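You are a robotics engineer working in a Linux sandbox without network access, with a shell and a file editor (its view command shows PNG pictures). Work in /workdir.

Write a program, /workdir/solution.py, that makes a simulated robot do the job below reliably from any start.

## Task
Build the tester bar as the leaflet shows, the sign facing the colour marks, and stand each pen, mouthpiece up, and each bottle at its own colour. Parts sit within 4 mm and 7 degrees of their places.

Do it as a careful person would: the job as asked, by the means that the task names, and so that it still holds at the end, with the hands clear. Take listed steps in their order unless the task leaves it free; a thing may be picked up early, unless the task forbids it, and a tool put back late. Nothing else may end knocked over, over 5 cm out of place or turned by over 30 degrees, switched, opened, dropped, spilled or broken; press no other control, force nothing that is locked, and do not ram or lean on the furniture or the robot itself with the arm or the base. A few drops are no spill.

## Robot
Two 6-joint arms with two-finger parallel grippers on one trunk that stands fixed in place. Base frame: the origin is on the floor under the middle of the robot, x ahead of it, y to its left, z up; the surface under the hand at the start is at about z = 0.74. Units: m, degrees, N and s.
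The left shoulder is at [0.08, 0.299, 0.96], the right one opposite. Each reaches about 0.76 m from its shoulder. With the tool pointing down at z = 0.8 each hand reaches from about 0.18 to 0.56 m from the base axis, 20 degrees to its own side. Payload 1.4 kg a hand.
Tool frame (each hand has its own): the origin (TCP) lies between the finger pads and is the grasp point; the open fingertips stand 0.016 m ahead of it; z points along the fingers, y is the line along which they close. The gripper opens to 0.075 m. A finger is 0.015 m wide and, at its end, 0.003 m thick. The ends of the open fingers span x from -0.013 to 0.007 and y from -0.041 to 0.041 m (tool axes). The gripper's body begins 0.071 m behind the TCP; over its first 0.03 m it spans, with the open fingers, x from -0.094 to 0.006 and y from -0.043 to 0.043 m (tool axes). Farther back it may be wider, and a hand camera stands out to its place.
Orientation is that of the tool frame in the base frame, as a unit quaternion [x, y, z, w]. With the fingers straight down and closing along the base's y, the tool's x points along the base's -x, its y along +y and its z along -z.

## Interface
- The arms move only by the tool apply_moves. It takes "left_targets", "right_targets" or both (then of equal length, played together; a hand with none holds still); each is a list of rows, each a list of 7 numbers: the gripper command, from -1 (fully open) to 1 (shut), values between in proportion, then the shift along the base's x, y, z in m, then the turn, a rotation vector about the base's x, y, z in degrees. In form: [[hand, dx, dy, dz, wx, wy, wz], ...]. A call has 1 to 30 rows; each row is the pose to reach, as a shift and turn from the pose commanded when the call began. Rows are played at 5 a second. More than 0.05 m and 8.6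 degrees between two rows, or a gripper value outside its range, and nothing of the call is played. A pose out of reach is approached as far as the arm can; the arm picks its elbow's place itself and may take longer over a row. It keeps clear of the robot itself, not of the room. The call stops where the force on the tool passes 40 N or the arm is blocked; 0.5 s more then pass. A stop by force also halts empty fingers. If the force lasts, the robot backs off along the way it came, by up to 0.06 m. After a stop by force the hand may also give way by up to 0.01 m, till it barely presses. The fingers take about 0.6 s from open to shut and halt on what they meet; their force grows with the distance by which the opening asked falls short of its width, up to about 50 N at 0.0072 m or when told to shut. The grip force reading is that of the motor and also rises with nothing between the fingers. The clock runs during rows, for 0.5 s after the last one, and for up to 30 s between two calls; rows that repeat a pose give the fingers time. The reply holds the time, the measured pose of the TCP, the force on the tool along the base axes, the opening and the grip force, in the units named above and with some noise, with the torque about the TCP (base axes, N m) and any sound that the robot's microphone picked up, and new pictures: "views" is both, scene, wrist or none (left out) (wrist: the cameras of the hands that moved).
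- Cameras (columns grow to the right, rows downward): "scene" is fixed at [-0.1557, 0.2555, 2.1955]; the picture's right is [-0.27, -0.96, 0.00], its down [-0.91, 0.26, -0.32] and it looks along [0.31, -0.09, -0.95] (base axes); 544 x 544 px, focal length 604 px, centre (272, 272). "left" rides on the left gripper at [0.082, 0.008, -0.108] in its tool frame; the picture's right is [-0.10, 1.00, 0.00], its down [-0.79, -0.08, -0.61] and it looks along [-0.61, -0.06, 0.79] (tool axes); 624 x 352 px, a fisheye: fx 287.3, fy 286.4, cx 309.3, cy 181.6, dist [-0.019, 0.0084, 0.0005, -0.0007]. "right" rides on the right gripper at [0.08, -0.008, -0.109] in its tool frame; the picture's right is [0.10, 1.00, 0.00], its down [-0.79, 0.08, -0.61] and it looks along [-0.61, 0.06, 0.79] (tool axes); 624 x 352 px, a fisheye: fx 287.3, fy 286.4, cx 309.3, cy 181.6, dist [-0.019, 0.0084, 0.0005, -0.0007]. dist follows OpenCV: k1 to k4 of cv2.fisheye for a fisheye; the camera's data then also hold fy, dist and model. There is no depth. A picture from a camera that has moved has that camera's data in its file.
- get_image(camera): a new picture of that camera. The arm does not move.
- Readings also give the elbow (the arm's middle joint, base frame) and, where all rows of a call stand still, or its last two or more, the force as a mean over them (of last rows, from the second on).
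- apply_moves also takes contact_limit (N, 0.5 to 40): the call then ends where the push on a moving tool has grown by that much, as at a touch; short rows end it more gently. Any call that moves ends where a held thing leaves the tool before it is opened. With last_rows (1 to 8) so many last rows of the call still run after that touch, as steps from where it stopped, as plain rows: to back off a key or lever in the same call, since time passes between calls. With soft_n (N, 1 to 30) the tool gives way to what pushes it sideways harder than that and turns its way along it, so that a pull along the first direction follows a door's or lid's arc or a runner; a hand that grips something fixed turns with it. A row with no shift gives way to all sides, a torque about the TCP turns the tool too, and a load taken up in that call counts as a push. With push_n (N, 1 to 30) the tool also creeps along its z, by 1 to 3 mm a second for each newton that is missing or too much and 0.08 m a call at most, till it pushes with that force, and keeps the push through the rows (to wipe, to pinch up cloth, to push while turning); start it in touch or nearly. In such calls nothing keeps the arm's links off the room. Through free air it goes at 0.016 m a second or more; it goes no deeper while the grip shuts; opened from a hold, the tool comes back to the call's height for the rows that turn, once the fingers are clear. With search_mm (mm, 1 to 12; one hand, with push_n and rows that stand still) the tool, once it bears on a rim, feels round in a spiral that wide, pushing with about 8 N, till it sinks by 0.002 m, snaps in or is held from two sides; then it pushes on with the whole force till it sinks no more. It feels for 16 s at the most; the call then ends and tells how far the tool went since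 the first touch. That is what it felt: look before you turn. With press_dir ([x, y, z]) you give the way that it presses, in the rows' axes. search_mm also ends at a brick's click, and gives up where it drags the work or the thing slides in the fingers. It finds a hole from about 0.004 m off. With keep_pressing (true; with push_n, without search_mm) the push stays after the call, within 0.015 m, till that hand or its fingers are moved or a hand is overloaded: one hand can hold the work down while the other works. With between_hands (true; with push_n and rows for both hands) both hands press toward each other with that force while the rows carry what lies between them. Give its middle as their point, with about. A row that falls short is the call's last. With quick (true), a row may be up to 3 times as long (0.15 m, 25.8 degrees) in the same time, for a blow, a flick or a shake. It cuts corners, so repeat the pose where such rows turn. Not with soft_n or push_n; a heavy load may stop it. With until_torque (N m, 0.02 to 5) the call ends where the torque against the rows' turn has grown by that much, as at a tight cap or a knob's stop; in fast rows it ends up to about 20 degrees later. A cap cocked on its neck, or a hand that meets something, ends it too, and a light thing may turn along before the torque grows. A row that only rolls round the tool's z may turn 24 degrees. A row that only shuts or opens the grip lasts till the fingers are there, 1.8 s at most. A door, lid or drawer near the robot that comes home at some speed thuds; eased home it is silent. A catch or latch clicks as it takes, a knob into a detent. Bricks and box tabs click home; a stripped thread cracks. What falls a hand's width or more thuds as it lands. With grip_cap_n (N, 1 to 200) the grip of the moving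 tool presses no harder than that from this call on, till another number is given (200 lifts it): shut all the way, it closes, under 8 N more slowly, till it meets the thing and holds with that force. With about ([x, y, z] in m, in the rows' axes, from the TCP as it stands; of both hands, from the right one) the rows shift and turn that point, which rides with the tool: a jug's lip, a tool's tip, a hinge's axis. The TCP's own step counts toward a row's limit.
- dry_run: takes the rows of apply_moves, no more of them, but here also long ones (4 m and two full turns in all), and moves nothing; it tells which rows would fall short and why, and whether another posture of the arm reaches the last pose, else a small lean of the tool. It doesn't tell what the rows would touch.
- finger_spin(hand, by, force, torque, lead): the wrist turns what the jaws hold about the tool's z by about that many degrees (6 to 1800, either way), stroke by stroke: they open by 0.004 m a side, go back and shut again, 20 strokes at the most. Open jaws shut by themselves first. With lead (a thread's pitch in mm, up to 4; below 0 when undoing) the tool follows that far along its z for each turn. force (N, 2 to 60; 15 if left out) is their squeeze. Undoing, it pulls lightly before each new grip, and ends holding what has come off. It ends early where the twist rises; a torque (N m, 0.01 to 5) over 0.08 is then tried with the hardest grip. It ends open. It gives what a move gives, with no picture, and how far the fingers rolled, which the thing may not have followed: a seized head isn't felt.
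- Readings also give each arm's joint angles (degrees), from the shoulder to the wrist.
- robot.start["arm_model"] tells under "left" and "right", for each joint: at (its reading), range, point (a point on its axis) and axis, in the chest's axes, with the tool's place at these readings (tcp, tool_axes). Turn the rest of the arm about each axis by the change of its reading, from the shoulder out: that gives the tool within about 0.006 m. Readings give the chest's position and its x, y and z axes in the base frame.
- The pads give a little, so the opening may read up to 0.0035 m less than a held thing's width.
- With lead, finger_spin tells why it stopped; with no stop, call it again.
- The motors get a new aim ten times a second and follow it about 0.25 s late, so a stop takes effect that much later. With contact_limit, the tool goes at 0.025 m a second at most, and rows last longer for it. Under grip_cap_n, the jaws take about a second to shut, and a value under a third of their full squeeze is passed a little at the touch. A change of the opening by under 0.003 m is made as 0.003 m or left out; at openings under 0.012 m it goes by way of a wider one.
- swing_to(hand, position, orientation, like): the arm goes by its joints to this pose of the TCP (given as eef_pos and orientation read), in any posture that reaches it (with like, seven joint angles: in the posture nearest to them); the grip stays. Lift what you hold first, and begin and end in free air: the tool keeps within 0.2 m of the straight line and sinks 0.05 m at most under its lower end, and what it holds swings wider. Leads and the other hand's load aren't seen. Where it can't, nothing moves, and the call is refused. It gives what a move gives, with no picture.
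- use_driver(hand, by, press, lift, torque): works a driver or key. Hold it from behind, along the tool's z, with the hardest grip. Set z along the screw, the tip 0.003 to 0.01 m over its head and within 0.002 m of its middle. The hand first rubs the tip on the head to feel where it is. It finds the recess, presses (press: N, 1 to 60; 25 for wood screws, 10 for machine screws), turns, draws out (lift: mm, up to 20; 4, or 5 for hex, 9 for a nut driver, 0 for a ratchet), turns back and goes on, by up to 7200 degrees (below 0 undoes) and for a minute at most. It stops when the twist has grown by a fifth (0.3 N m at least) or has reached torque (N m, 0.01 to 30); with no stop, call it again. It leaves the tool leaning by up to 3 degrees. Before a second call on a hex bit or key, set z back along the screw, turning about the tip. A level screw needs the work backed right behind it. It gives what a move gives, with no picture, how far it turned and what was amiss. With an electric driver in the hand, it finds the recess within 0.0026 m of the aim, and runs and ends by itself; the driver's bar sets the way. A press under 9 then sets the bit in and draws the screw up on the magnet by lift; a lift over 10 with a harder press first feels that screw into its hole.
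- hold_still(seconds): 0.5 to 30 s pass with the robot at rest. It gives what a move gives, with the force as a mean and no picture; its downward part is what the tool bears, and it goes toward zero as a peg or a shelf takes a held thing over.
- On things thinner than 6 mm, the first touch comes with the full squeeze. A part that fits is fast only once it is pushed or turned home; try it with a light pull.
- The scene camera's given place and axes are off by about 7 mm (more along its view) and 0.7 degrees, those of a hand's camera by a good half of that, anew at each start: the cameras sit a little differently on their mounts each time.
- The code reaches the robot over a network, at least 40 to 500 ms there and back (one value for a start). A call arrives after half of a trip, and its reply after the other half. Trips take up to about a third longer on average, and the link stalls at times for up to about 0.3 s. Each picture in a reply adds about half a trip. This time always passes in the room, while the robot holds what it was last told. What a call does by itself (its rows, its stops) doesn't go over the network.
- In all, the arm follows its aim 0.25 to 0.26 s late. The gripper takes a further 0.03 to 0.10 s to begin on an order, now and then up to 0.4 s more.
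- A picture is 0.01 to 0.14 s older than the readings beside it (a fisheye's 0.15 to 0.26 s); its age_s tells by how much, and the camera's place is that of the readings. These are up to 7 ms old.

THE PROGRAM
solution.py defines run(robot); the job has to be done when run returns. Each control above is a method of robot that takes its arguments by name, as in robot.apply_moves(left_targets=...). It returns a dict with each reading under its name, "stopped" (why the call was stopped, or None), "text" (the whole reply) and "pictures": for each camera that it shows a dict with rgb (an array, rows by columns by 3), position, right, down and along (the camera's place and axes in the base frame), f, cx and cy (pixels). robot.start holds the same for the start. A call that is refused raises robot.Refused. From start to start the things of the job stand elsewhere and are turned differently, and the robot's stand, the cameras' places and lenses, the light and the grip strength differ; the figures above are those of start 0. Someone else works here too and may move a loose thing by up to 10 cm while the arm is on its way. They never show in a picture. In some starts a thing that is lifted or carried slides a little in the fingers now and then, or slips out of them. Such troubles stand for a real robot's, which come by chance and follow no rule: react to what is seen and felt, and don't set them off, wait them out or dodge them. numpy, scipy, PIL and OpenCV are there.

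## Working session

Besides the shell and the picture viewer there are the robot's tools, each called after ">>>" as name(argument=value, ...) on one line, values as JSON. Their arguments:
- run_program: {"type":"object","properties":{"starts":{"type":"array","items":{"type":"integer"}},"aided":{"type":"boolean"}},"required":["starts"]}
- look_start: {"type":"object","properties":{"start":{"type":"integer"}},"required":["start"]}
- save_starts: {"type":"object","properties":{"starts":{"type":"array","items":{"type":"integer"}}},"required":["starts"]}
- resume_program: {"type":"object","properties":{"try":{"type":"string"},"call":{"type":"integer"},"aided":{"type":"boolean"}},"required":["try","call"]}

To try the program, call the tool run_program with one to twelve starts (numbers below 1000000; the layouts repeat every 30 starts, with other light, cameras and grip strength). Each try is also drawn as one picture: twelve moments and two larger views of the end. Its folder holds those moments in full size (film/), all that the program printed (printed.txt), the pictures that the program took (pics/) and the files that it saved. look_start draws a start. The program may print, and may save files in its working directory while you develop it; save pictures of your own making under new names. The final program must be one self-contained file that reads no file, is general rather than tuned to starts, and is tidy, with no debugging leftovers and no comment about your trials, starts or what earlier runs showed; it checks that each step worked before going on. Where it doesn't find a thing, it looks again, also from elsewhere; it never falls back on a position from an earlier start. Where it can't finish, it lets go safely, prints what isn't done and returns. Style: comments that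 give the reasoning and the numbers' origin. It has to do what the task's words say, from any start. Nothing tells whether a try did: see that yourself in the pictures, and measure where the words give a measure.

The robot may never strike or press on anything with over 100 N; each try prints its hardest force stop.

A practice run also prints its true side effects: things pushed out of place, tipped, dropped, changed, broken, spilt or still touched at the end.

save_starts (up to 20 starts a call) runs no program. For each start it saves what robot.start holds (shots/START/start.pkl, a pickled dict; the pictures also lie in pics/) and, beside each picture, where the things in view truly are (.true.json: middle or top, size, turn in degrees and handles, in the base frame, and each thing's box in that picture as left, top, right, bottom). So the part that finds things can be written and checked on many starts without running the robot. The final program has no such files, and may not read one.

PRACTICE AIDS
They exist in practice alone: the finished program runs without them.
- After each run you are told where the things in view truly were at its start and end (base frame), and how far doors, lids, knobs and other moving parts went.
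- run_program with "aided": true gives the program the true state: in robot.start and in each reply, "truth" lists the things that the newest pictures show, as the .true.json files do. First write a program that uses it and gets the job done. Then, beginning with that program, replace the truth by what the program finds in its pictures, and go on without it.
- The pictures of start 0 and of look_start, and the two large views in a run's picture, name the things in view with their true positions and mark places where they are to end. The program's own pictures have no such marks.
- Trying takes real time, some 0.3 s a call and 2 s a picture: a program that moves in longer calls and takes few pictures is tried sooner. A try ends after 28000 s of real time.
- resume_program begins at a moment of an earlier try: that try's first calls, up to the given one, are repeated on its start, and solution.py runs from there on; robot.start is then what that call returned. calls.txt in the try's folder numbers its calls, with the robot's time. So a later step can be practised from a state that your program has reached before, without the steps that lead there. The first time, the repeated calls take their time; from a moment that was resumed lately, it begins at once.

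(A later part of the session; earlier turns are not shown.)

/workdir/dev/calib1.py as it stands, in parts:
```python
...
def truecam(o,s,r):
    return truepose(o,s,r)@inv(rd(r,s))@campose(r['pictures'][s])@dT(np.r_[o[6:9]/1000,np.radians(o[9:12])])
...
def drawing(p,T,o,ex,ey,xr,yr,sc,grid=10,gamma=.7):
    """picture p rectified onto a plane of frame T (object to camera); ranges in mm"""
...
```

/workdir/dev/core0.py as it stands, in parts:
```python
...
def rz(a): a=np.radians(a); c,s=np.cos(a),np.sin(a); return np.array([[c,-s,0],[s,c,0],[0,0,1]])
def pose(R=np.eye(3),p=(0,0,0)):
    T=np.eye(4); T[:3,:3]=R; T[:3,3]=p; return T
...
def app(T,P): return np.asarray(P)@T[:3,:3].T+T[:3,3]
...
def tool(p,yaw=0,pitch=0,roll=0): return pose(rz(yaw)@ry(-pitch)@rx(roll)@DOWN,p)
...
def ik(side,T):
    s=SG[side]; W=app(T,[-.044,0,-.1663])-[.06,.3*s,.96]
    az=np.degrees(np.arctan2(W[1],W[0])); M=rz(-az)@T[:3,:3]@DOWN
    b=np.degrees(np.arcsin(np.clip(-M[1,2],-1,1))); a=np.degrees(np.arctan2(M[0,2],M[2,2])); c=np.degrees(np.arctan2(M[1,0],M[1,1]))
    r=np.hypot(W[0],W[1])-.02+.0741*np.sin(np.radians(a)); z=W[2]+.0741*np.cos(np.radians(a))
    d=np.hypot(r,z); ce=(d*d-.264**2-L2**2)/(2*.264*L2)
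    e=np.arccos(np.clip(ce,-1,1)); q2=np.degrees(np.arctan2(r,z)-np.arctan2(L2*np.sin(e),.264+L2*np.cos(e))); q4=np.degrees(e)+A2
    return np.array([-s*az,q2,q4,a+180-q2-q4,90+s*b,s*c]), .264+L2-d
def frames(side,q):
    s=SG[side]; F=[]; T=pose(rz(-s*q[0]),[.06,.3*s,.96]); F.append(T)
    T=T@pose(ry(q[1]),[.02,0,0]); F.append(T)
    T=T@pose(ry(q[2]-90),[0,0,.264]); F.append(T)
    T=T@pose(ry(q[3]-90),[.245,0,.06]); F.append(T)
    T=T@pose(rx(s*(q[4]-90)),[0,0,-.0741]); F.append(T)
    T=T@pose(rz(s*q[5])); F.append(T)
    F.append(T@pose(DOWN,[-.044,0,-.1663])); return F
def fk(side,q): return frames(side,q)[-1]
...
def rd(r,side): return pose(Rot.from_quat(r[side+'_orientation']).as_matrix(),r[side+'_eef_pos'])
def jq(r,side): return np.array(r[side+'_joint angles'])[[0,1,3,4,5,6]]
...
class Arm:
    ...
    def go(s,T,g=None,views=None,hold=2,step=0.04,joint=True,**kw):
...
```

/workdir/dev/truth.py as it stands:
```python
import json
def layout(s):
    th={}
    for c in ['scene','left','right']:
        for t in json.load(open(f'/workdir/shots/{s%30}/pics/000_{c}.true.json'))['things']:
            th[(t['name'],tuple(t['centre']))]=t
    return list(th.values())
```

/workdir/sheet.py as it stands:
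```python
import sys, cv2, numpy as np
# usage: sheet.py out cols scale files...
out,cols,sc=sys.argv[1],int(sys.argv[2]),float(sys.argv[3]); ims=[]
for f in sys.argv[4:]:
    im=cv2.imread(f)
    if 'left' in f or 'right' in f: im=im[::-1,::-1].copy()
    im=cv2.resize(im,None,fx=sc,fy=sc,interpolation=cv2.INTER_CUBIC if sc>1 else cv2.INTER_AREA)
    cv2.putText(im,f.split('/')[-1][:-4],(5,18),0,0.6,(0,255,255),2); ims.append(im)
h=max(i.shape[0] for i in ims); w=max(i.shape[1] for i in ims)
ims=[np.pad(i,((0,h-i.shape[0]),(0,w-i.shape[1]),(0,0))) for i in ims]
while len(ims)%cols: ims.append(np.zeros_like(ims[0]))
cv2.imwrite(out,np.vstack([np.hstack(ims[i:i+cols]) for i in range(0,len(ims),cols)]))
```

View /workdir/v/a.png

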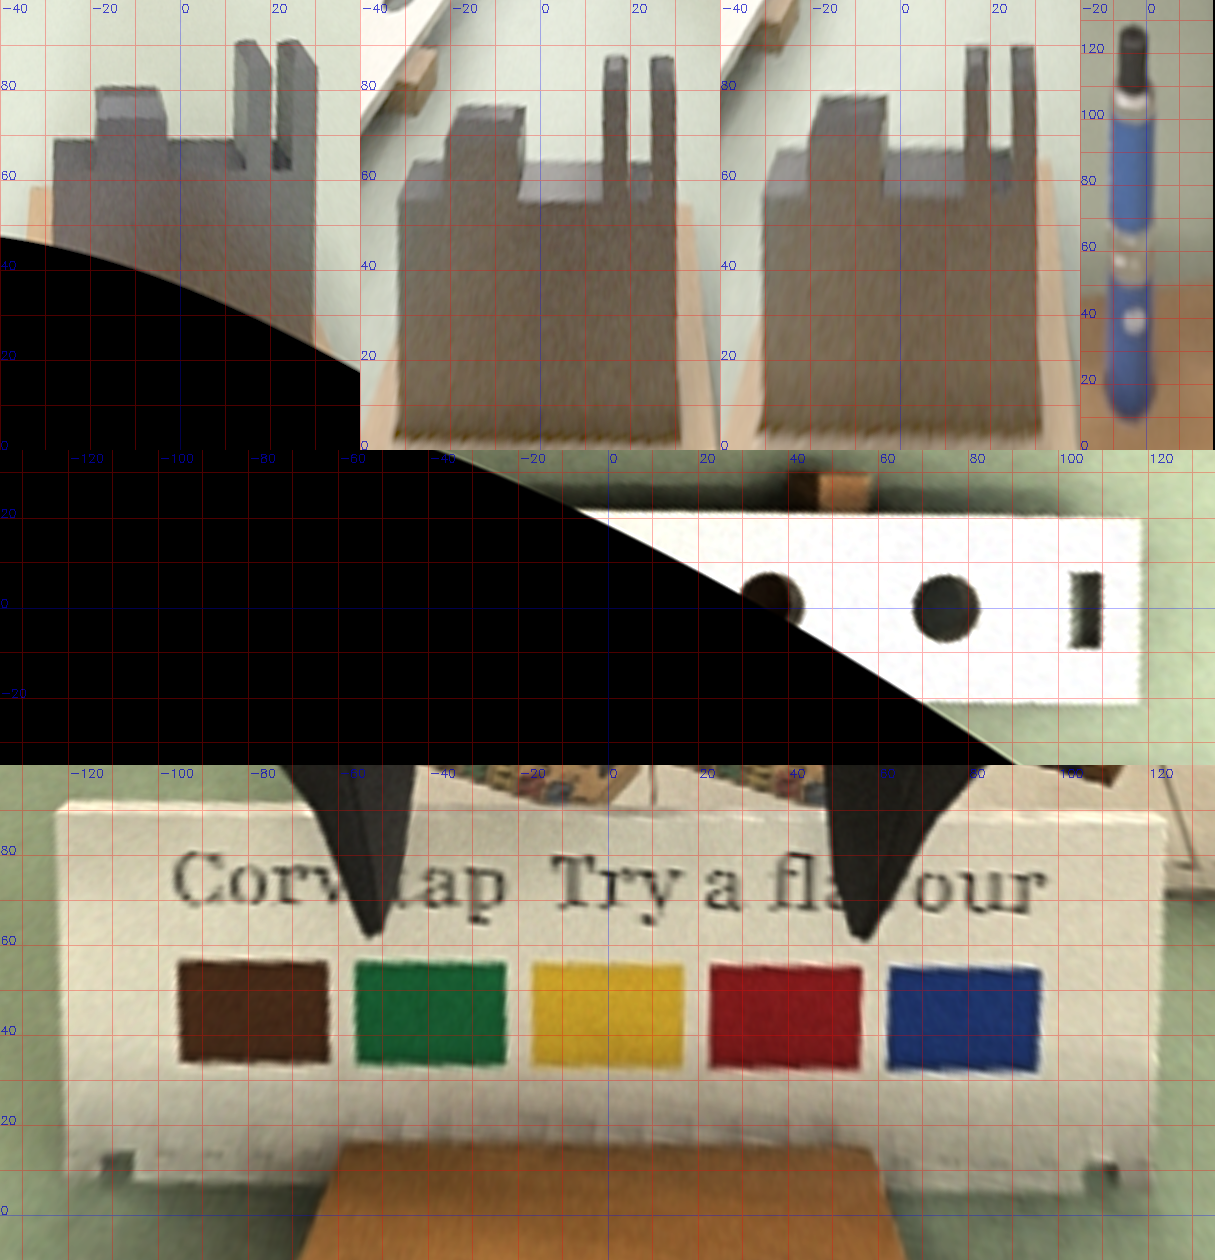

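```bash
cd /workdir
cat > solution.py <<'E'
import sys; sys.path.insert(0,'/workdir/dev')
from calib1 import *
def run(robot):
    sys.stdout=open('out.txt','w'); log=[]
    L=Arm(robot,'left',log); R=Arm(robot,'right',log)
    def toread(A,T): return fk(A.side,ik(A.side,T)[0]-O[A.side][:6])
    def to(A,T,n=3,**k):
        G=toread(A,T); A.go(G,joint=False,**k); qg=ik(A.side,G)[0]
        for i in range(n):
            e=qg-jq(A.last,A.side); A.go(fk(A.side,ik(A.side,A.T)[0]+e*.9),hold=1)
    def th(A,name):
        r=A.go(A.T,views='both',hold=1); t=[t for t in r['truth'] if name in t['name']]; print('TRUTH',t); return t[-1]
    def call(A,rows,**k):
        r=robot.apply_moves(**{A.side+'_targets':rows},**k); r['side']=A.side; r['cmd']=A.T; log.append(r); A.last=r; A.T=rd(r,A.side)
        print(len(log)-1,'CALL',k,[l for l in r['text'].split('\n') if not l.startswith(('chest','left_el','right_el',{'left':'right','right':'left'}[A.side]))])
    to(L,tool([.44,.1,.93],-20,10),0); to(L,tool([.44,.06,.84],-20,10),0); to(L,tool([.44,.1,.93],-20,10),0)
    b=th(L,'base'); B=pose(rz(b['yaw']),[*b['centre'][:2],.7615])
    G=tool([0,-.0324,.007],-90,0)
    to(L,B@pose(p=[0,0,.03])@G,views='wrist'); to(L,B@G,1); L.go(L.T,g=1,hold=6,views='wrist')
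    print(L.last['text'])
    T=L.T; D=pose(p=[.38,.06,0])@pose(rz(-45))@pose(p=[-b['centre'][0],-b['centre'][1],0])
    L.go(D@T,joint=False,step=.02,views='wrist'); L.go(L.T,g=-1,hold=4); L.go(pose(p=[0,0,.12])@L.T,joint=False)
    b=th(L,'base'); B=pose(rz(b['yaw']),[*b['centre'][:2],.7615])
    # panel
    to(L,tool([.45,.32,.93],-9,10),0); p=th(L,'side panel'); P=pose(rz(p['yaw']),[*p['centre'][:2],.746])
    G=tool([0,0,.055],90,0); L.g=0
    to(L,P@pose(p=[0,0,.05])@G,2); to(L,P@G,2); L.go(L.T,g=1,hold=6,views='wrist'); L.go(pose(p=[0,0,.12])@L.T,joint=False,views='wrist')
    S=B@pose(p=[.112,.0218,0]); 
    to(L,S@pose(p=[0,0,.08])@G,0,views='wrist'); to(L,S@pose(p=[0,0,.006])@G,4); th(L,'side panel')
    call(L,[[1,0,0,0,0,0,0]]*10,push_n=10,search_mm=4,views='wrist'); th(L,'side panel'); th(L,'base')
    L.go(L.T,g=0,hold=4); L.go(pose(p=[0,0,.12])@L.T,joint=False); th(L,'side panel')
    # push the panel block
    to(L,tool([.37,.36,.9],0,0),0); L.g=1; to(L,tool([.40,.36,.82],0,0),0); to(L,tool([.40,.36,.767],0,0),2)
    call(L,[[1,.005*k,0,0,0,0,0] for k in range(1,8)],contact_limit=15,views='wrist'); th(L,'panel')
    L.go(pose(p=[-.01,0,.15])@L.T,joint=False); to(L,tool([.3,.3,1.0],-40,20),0)
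    # bottle and pen
    to(R,tool([.35,-.25,.95],20,30),0); t=th(R,'vanilla'); G=tool([*t['centre'][:2],.785],25,35); R.g=-.2
    to(R,pose(p=[0,0,.06])@G,1,views='wrist'); to(R,G,2); R.go(R.T,g=1,hold=6,views='wrist'); R.go(pose(p=[0,0,.1])@R.T,joint=False,views='wrist')
    H=app(B,[-.08,-.0324,0]); G=tool([H[0],H[1],.7615+.045+.005],25,35); to(R,pose(p=[0,0,.06])@G,0); to(R,G,4); th(R,'vanilla')
    call(R,[[1,0,0,0,0,0,0]]*10,push_n=10,search_mm=4,press_dir=[0,0,-1],views='wrist'); th(R,'vanilla'); th(R,'base')
    R.go(R.T,g=-.2,hold=4); R.go(pose(p=[0,0,.14])@R.T,joint=False); th(R,'vanilla')
    to(R,tool([.53,-.2,.95],10,35),0); t=th(R,'blue tester pen'); G=tool([*t['centre'][:2],.845],10,35); R.g=0
    to(R,pose(p=[-.03,0,.02])@G,1,views='wrist'); to(R,G,2); R.go(R.T,g=1,hold=6,views='wrist'); R.go(pose(p=[0,0,.05])@R.T,joint=False,views='wrist')
    H=app(B,[0,.0098,0]); G=tool([H[0],H[1],.7615+.099+.005],45,35); to(R,pose(p=[0,0,.08])@G,0); to(R,G,4); th(R,'blue tester pen')
    call(R,[[1,0,0,0,0,0,0]]*10,push_n=10,search_mm=4,press_dir=[0,0,-1],views='wrist'); th(R,'blue tester pen'); th(R,'base')
    R.go(R.T,g=0,hold=4); R.go(pose(p=[-.03,-.03,.06])@R.T,joint=False); th(R,'blue tester pen')
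    pickle.dump(log,open('log.pkl','wb'))
E
```

```text
(no output)
```

>>> run_program(starts=[1], aided=true)

```text
start 1: the program ran to its end; ended at 194 s after 91 calls; force stops 0; side effects: none; picture: runs/007_start1/film.png
truly, at the start (base frame, m): tester bar base middle [0.424, 0.047, 0.751], turned 43.0 degrees; side panel middle [0.462, 0.378, 0.79], turned -99.0 degrees; side panel middle [0.453, 0.319, 0.79], turned -99.0 degrees; pen shelf middle [0.349, 0.32, 0.757], turned -90.0 degrees; sign middle [0.603, 0.213, 0.79], turned -93.0 degrees; brown tester pen middle [0.608, -0.236, 0.81], turned 84.0 degrees; tobacco tester bottle middle [0.393, -0.21, 0.771], turned 88.0 degrees; green tester pen middle [0.623, -0.102, 0.81], turned 84.0 degrees; menthol tester bottle middle [0.273, -0.176, 0.771], turned -102.0 degrees; yellow tester pen middle [0.603, -0.281, 0.81], turned 84.0 degrees; vanilla tester bottle middle [0.409, -0.126, 0.771], turned 70.0 degrees; red tester pen middle [0.618, -0.147, 0.81], turned 84.0 degrees; cherry tester bottle middle [0.435, -0.239, 0.771], turned -2.0 degrees; blue tester pen middle [0.613, -0.191, 0.81], turned 84.0 degrees; blueberry tester bottle middle [0.5, -0.262, 0.771], turned -4.0 degrees; shelf rest middle [0.349, 0.32, 0.747], turned -90.0 degrees
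truly, at the end (base frame, m): tester bar base middle [0.384, 0.057, 0.751], turned 1.0 degrees; side panel middle [0.499, 0.363, 0.79], turned -104.0 degrees; side panel middle [0.454, 0.081, 0.764], turned 21.0 degrees; pen shelf middle [0.349, 0.32, 0.757], turned -90.0 degrees; sign middle [0.603, 0.213, 0.79], turned -93.0 degrees; brown tester pen middle [0.608, -0.235, 0.81], turned 84.0 degrees; tobacco tester bottle middle [0.393, -0.21, 0.771], turned 88.0 degrees; green tester pen middle [0.623, -0.101, 0.81], turned 84.0 degrees; menthol tester bottle middle [0.273, -0.176, 0.771], turned -102.0 degrees; yellow tester pen middle [0.603, -0.28, 0.81], turned 84.0 degrees; vanilla tester bottle middle [0.291, 0.028, 0.784], turned 66.0 degrees; red tester pen middle [0.618, -0.146, 0.81], turned 84.0 degrees; cherry tester bottle middle [0.435, -0.239, 0.771], turned -2.0 degrees; blue tester pen middle [0.339, 0.025, 0.768], turned 133.0 degrees; blueberry tester bottle middle [0.5, -0.262, 0.771], turned -4.0 degrees; shelf rest middle [0.349, 0.32, 0.747], turned -90.0 degrees
```

```bash
cd /workdir; grep -E "CALL|TRUTH|reach" runs/007_start1/out.txt | sed -e "s/'size': \[[^]]*\], //g; s/'name': //g; s/'centre': //g; s/'//g; s/tester //g; s/left_//g; s/right_//g; s/joints allow.*\]\]/]/" | cut -c1-520; python3 -c "
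import pickle
L=pickle.load(open('runs/007_start1/log.pkl','rb')); print([i for i,r in enumerate(L) if r['pictures']])"; ls runs/007_start1/pics | grep png | tr '\n' ' '
```

```text
TRUTH [{bar base, [0.424, 0.047, 0.751], yaw: 43.0, tilt: 0, foot_top_z: [0.74, 0.761]}]
TRUTH [{bar base, [0.383, 0.057, 0.751], yaw: 1.0, tilt: 0, foot_top_z: [0.74, 0.761]}]
TRUTH [{side panel, [0.462, 0.378, 0.79], yaw: -99.0, tilt: 0, foot_top_z: [0.746, 0.834]}, {side panel, [0.453, 0.319, 0.79], yaw: -99.0, tilt: 0, foot_top_z: [0.746, 0.834]}]
TRUTH [{side panel, [0.46, 0.376, 0.79], yaw: -100.0, tilt: 0, foot_top_z: [0.746, 0.834]}, {side panel, [0.496, 0.084, 0.814], yaw: 2.0, tilt: 1, foot_top_z: [0.769, 0.858]}]
32 CALL {push_n: 10, search_mm: 4, views: wrist} [time_s: 72.8, eef_pos: [0.5012, 0.0806, 0.8145], orientation: [0.726, -0.686, 0.032, 0.016], wrist_force: [-2.4, 0.8, 11.1], mean force: [-1.01, 0.5, 9.51], wrist_torque: [0.33, 0.04, -0.03], grip_width: 0.005, gripper_force: 53.8, joint angles: [20.8, 49.8, 0.0, 72.3, 55.2, 87.0, 114.1], "left ]
TRUTH [{side panel, [0.46, 0.376, 0.79], yaw: -100.0, tilt: 0, foot_top_z: [0.746, 0.834]}, {side panel, [0.501, 0.081, 0.806], yaw: 2.0, tilt: 3, foot_top_z: [0.761, 0.851]}]
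TRUTH [{bar base, [0.384, 0.057, 0.751], yaw: 1.0, tilt: 0, foot_top_z: [0.74, 0.762]}]
TRUTH [{side panel, [0.46, 0.376, 0.79], yaw: -100.0, tilt: 0, foot_top_z: [0.746, 0.834]}, {side panel, [0.454, 0.081, 0.764], yaw: 143.0, tilt: 90, foot_top_z: [0.761, 0.767]}]
43 CALL {contact_limit: 15, views: wrist} [time_s: 92.7, eef_pos: [0.4155, 0.3485, 0.7825], orientation: [-0.016, 0.998, -0.03, -0.044], wrist_force: [-8.4, 1.3, 21.9], wrist_torque: [0.47, -1.78, 0.05], grip_width: 0.0, gripper_force: 41.2, joint angles: [-8.2, 45.4, 0.0, 88.8, 51.3, 87.2, -6.5], "left joints allow a turn about the tools z of: [110.0, -130.0]"]
TRUTH [{side panel, [0.501, 0.365, 0.789], yaw: -104.0, tilt: 10, foot_top_z: [0.745, 0.833]}, {side panel, [0.454, 0.081, 0.764], yaw: 143.0, tilt: 90, foot_top_z: [0.761, 0.767]}]
TRUTH [{vanilla bottle, [0.409, -0.126, 0.771], yaw: 70.0, tilt: 0, foot_top_z: [0.74, 0.802]}]
57 right [0.3   0.026 0.813] err [-0.1  2.   8.7] [0.4 0.  0.3] None [ 56.7  21.4 121.6   5.2 104.6  30.5] [0.9, -0.3, 2.5] 0.0204 ["right hand out of reach, approached as far as the arm can: row 3 (row 3: the arm would meet the robots body; short by 0.003 m and 0.0 degrees)"]
58 right [0.299 0.024 0.806] err [ 0.2  4.  16.1] [0.7 0.  0.5] None [ 56.7  21.4 121.6   5.2 104.6  30.5] [0.2, 0.2, 1.5] 0.0204 ["right hand out of reach, approached as far as the arm can: row 1 (row 1: the arm would meet the robots body; short by 0.008 m and 0.0 degrees)"]
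59 right [0.299 0.022 0.798] err [ 0.6  6.2 23.6] [1.1 0.  0.7] None [ 56.7  21.4 121.6   5.2 104.6  30.5] [0.6, -1.7, 1.3] 0.0204 ["right hand out of reach, approached as far as the arm can: row 1 (row 1: the arm would meet the robots body; short by 0.008 m and 0.0 degrees)"]
60 right [0.298 0.02  0.791] err [ 1.1  8.5 30.9] [1.5 0.  0.8] None [ 56.7  21.4 121.6   5.2 104.6  30.5] [0.5, -0.2, 2.0] 0.0204 ["right hand out of reach, approached as far as the arm can: row 1 (row 1: the arm would meet the robots body; short by 0.008 m and 0.0 degrees)"]
61 right [0.298 0.017 0.783] err [ 1.6 10.9 38.2] [1.7 0.  1. ] None [ 56.8  21.4 121.7   5.2 104.6  30.5] [0.7, -0.5, 1.6] 0.0204 ["right hand out of reach, approached as far as the arm can: row 1 (row 1: the arm would meet the robots body; short by 0.007 m and 0.0 degrees)"]
TRUTH [{vanilla bottle, [0.306, 0.024, 0.804], yaw: 71.0, tilt: 0, foot_top_z: [0.773, 0.835]}]
63 CALL {push_n: 10, search_mm: 4, press_dir: [0, 0, -1], views: wrist} [time_s: 134.8, eef_pos: [0.2989, 0.0282, 0.8193], orientation: [-0.183, 0.937, 0.099, 0.281], wrist_force: [0.1, -0.7, 1.5], mean force: [0.41, -0.36, 1.88], wrist_torque: [-0.05, 0.02, 0.1], grip_width: 0.0204, gripper_force: 53.9, joint angles: [56.8, 21.7, 0.0, 121.9, 4.7, 104.6, 30.5], "right hand out of reach, approached as far as the arm can: row 1, 2, 3, 4, 5, 6, 7, 8, 9, 10 (row 1: the arm would meet the robots body; short by 0.0 m and
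TRUTH [{vanilla bottle, [0.305, 0.024, 0.801], yaw: 71.0, tilt: 0, foot_top_z: [0.77, 0.833]}]
TRUTH [{bar base, [0.384, 0.057, 0.751], yaw: 1.0, tilt: 0, foot_top_z: [0.74, 0.761]}]
TRUTH [{vanilla bottle, [0.291, 0.028, 0.784], yaw: 66.0, tilt: 33, foot_top_z: [0.751, 0.816]}]
TRUTH [{blue pen, [0.613, -0.191, 0.81], yaw: 84.0, tilt: 0, foot_top_z: [0.746, 0.874]}]
TRUTH [{blue pen, [0.382, 0.066, 0.828], yaw: 119.0, tilt: 1, foot_top_z: [0.763, 0.892]}]
85 CALL {push_n: 10, search_mm: 4, press_dir: [0, 0, -1], views: wrist} [time_s: 186.2, eef_pos: [0.3799, 0.0728, 0.8642], orientation: [-0.318, 0.847, 0.198, 0.378], wrist_force: [1.0, 1.0, 11.1], mean force: [0.54, 0.13, 8.98], wrist_torque: [-0.09, -0.03, -0.09], grip_width: 0.0125, gripper_force: 53.7, joint angles: [48.9, 24.7, 0.0, 115.4, -10.6, 90.6, 7.4], "right ]
TRUTH [{blue pen, [0.386, 0.07, 0.825], yaw: 121.0, tilt: 1, foot_top_z: [0.761, 0.889]}]
TRUTH [{bar base, [0.384, 0.057, 0.751], yaw: 1.0, tilt: 0, foot_top_z: [0.74, 0.761]}]
TRUTH [{blue pen, [0.339, 0.025, 0.768], yaw: 133.0, tilt: 90, foot_top_z: [0.76, 0.777]}]
[3, 4, 10, 11, 14, 16, 23, 24, 25, 31, 32, 33, 34, 37, 43, 44, 48, 49, 54, 55, 62, 63, 64, 65, 68, 70, 71, 76, 77, 84, 85, 86, 87, 90]
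000_left.png 000_right.png 000_scene.png 005_left.png 005_scene.png 006_left.png 013_left.png 014_left.png 018_left.png 018_scene.png 020_left.png 020_scene.png 028_left.png 029_left.png 031_left.png 038_left.png 038_scene.png 039_left.png 041_left.png 041_scene.png 042_left.png 042_scene.png 045_left.png 045_scene.png 052_left.png 054_left.png 054_scene.png 059_right.png 059_scene.png 060_right.png 066_right.png 067_right.png 075_right.png 075_scene.png 076_right.png 078_right.png 078_scene.png 079_right.png 079_scene.png 082_right.png 082_scene.png 084_right.png 084_scene.png 085_right.png 090_right.png 092_right.png 100_right.png 100_scene.png 101_right.png 103_right.png 103_scene.png 104_right.png 104_scene.png 107_right.png 107_scene.png 
```

```bash
cd /workdir; python3 -c "
import pickle
L=pickle.load(open('runs/007_start1/log.pkl','rb'))
for i in [11,32,43,85]: print(i,[l for l in L[i]['text'].split('\n') if not l.startswith(('chest','left_','right_'))],L[i]['stopped'])"; sed -n '10,18p' runs/007_start1/out.txt | cut -c1-200;  P=runs/007_start1/pics; python3 sheet.py v/a.png 3 .9 $P/0{13,29,31,38,39,52}_left.png $P/0{66,75,90}_right.png $P/{092,100,101}_right.png
```

```text
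11 ['time_s: 20.8', "left joints allow a turn about the tool's z of: [70.0, -170.0]"] None
32 ['time_s: 72.8', "left joints allow a turn about the tool's z of: [240.0, 0.0]", 'the left tool went since the first touch: [0.0013, 0.0005, 0.0008]'] None
43 ['time_s: 92.7', "left joints allow a turn about the tool's z of: [110.0, -130.0]"] None
85 ['time_s: 186.2', "right joints allow a turn about the tool's z of: [110.0, -130.0]", 'the right tool went since the first touch: [0.0, -0.0006, 0.0002]'] None
8 left [0.444 0.024 0.769] err [ 0.3 -1.1  5.4] [-0.1 -0.3 -0.1] None [36.  70.3 41.2 69.  88.4 -9.1] [0.6, -0.7, 1.5] 0.0749 []
9 left [0.443 0.025 0.765] err [ 1.4 -1.8  9.2] [-0.3 -0.7 -0. ] None [36.  70.4 41.2 68.6 88.4 -9.1] [-1.4, 1.5, 2.8] 0.0749 []
10 left [0.443 0.025 0.765] err [ 0.8 -1.2 10.1] [-0.3 -0.5 -0.2] None [36.  70.5 40.9 69.1 88.3 -9.4] [-6.7, 5.6, 2.2] 0.0602 []
time_s: 18.2
left_eef_pos: [0.4443, 0.0234, 0.7746]
left_orientation: [0.385, 0.923, -0.014, -0.007]
left_wrist_force: [-6.7, 5.6, 2.2]
left_mean force: [-5.43, 4.08, 2.75]
left_wrist_torque: [-0.27, -0.25, -0.07]
```

View /workdir/v/a.png

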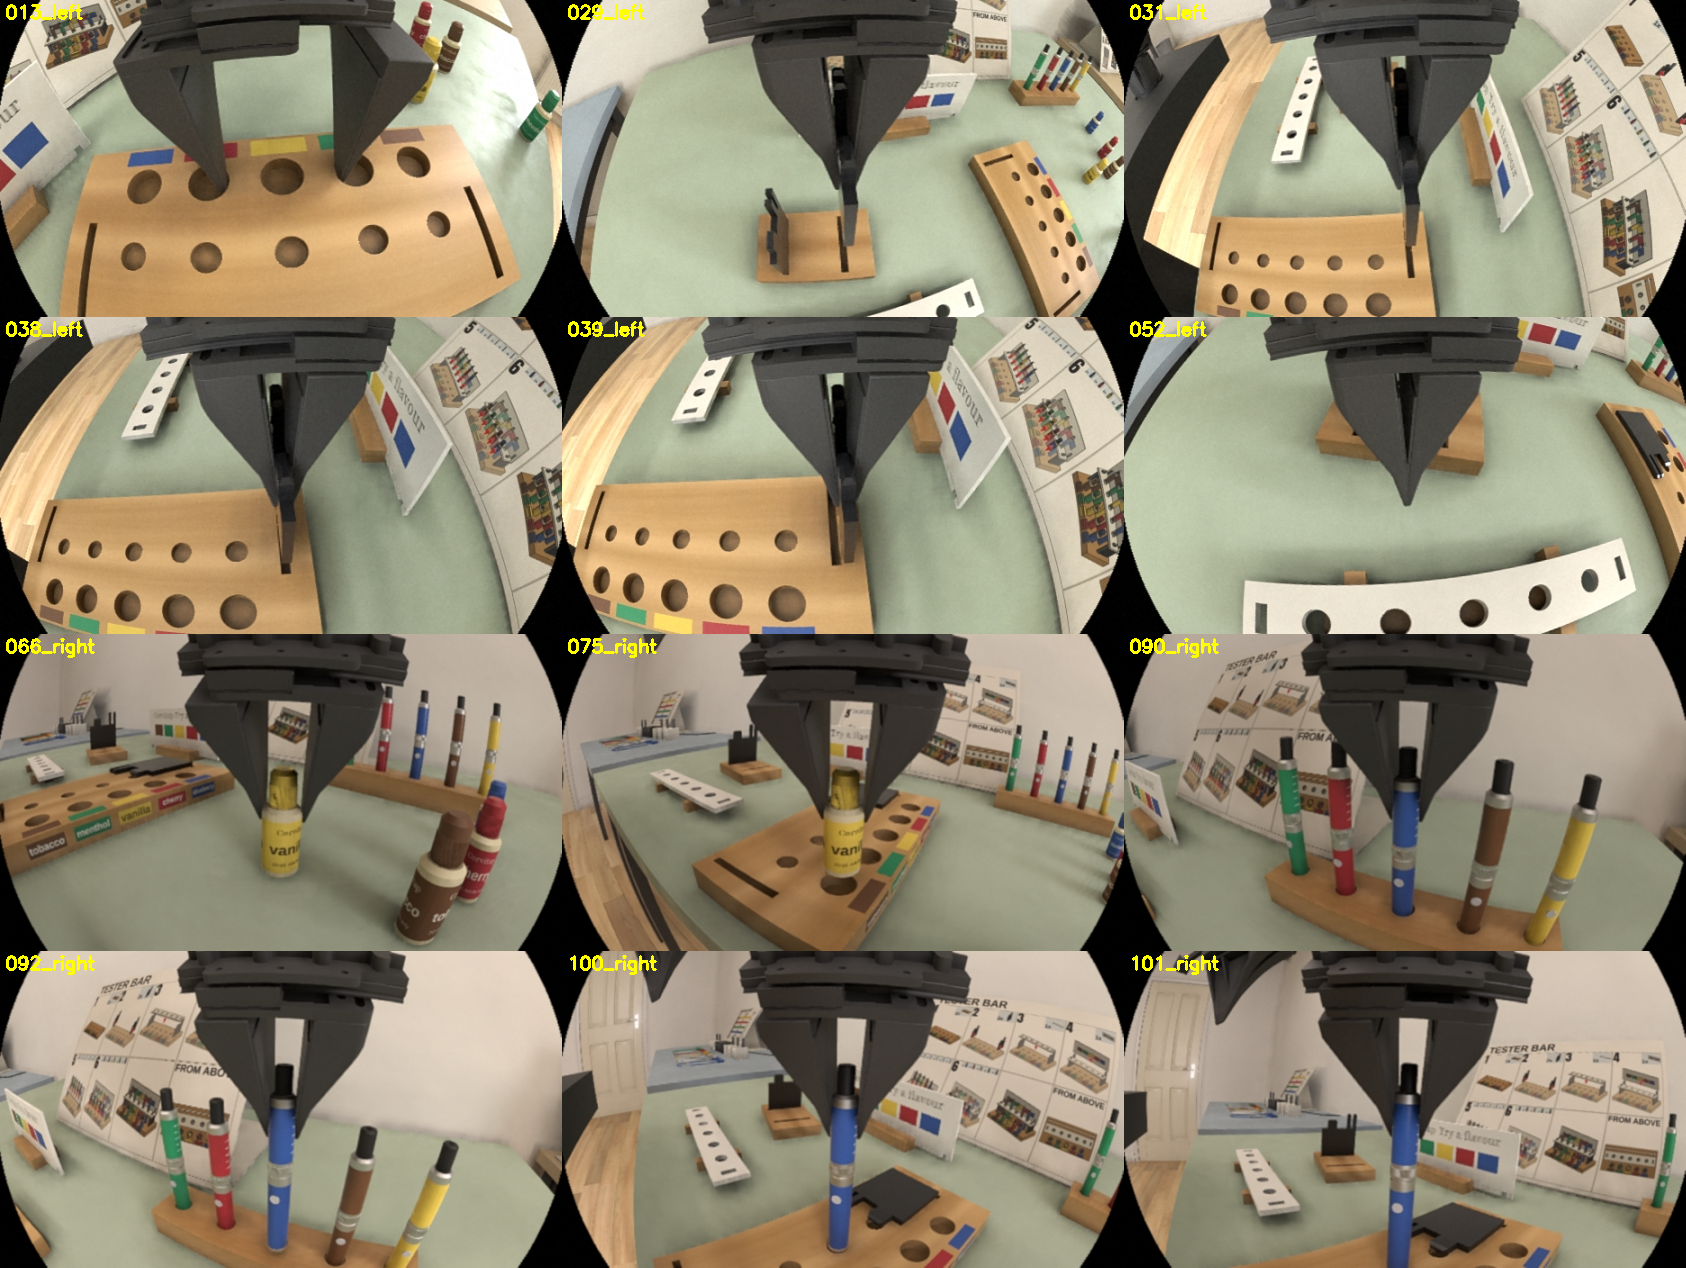

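```bash
cd /workdir
cat > /tmp/t.py <<'E'
import sys; sys.path.insert(0,'/workdir/dev')
from calib1 import *
np.set_printoptions(precision=2,suppress=True,linewidth=170)
def jac(side,q):
    F=frames(side,q); s=SG[side]; A=[-s*F[0][:3,2],F[1][:3,1],F[2][:3,1],F[3][:3,1],s*F[4][:3,0],s*F[5][:3,2]]
    return np.array([np.r_[np.cross(a,F[6][:3,3]-f[:3,3]),a] for a,f in zip(A,F)]).T
for side in SG:
    E=[];Tq=[]
    for f in ['005','006']:
        for r in pickle.load(open(f'runs/{f}_start1/log.pkl','rb')):
            if r['side']!=side or side+'_mean force' not in r or 'cmd' not in r: continue
            q=jq(r,side); E.append(q-ik(side,r['cmd'])[0]); Tq.append(jac(side,q).T@np.r_[r[side+'_mean force'],r[side+'_wrist_torque']])
    E=np.array(E);Tq=np.array(Tq); print(side,len(E))
    for j in range(6):
        k,b=np.polyfit(np.radians(E[:,j]),Tq[:,j],1); print(j,'k %.1f b %.2f r %.2f'%(k,b,np.corrcoef(E[:,j],Tq[:,j])[0,1]),'lag pct',np.percentile(E[:,j],[5,25,50,75,95]))
L=pickle.load(open('runs/007_start1/log.pkl','rb'))
X,Y,Z=np.eye(3)
def face(i,s,name,xr,yr,sc,k=-1):
    r=L[i]; t=[t for t in r['truth'] if name in t['name']][k]; C=truecam(O[s],s,r); c=np.array(t['centre']); d=c-C[:3,3]
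    T=inv(C)@pose(rz(np.degrees(np.arctan2(d[1],d[0]))),[c[0],c[1],c[2]-t['size'][2]/2]); return drawing(r['pictures'][s],T,[0,0,0],-Y,Z,xr,yr,sc,gamma=.7)
ims=[face(54,'right','vanilla',(-20,20),(-15,75),7),face(55,'right','vanilla',(-20,20),(-15,75),7),face(77,'right','blue tester pen',(-15,15),(-15,75),7),face(77,'right','blue tester pen',(-15,15),(50,140),7),face(84,'right','blue tester pen',(-20,20),(-15,75),7)]
im=L[31]['pictures']['left']['rgb'][::-1,::-1,::-1][130:310,290:350]; ims.append(cv2.resize((255*(im/255.)**.5).astype('u1'),(210,630),interpolation=cv2.INTER_CUBIC))
cv2.imwrite('v/a.png',np.hstack(ims))
E
python3 /tmp/t.py
```

```text
left 78
0 k 17.8 b -0.06 r 0.35 lag pct [-0.48 -0.23 -0.07  0.14  0.31]
1 k -8.3 b 0.10 r -0.17 lag pct [-1.19 -0.62  0.1   0.75  1.02]
2 k 65.8 b -0.13 r 0.61 lag pct [-0.69 -0.55  0.02  0.64  1.51]
3 k -40.9 b 0.01 r -0.32 lag pct [-0.81 -0.29  0.03  0.34  0.58]
4 k 4.0 b 0.03 r 0.30 lag pct [-0.59 -0.45  0.01  0.4   0.64]
5 k 9.0 b -0.01 r 0.49 lag pct [-0.56 -0.29  0.02  0.27  0.64]
right 41
0 k 20.3 b 0.04 r 0.37 lag pct [-0.33 -0.23 -0.07  0.24  0.5 ]
1 k -19.1 b 0.12 r -0.39 lag pct [-0.86 -0.61  0.61  0.86  1.27]
2 k 114.2 b -0.14 r 0.77 lag pct [-0.81 -0.41 -0.1   0.51  0.92]
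3 k -84.2 b -0.14 r -0.59 lag pct [-0.84 -0.36 -0.16  0.37  0.65]
4 k 1.1 b -0.01 r 0.09 lag pct [-0.66 -0.4  -0.2   0.47  0.63]
5 k 4.6 b -0.00 r 0.30 lag pct [-0.54 -0.34  0.37  0.58  0.76]
```

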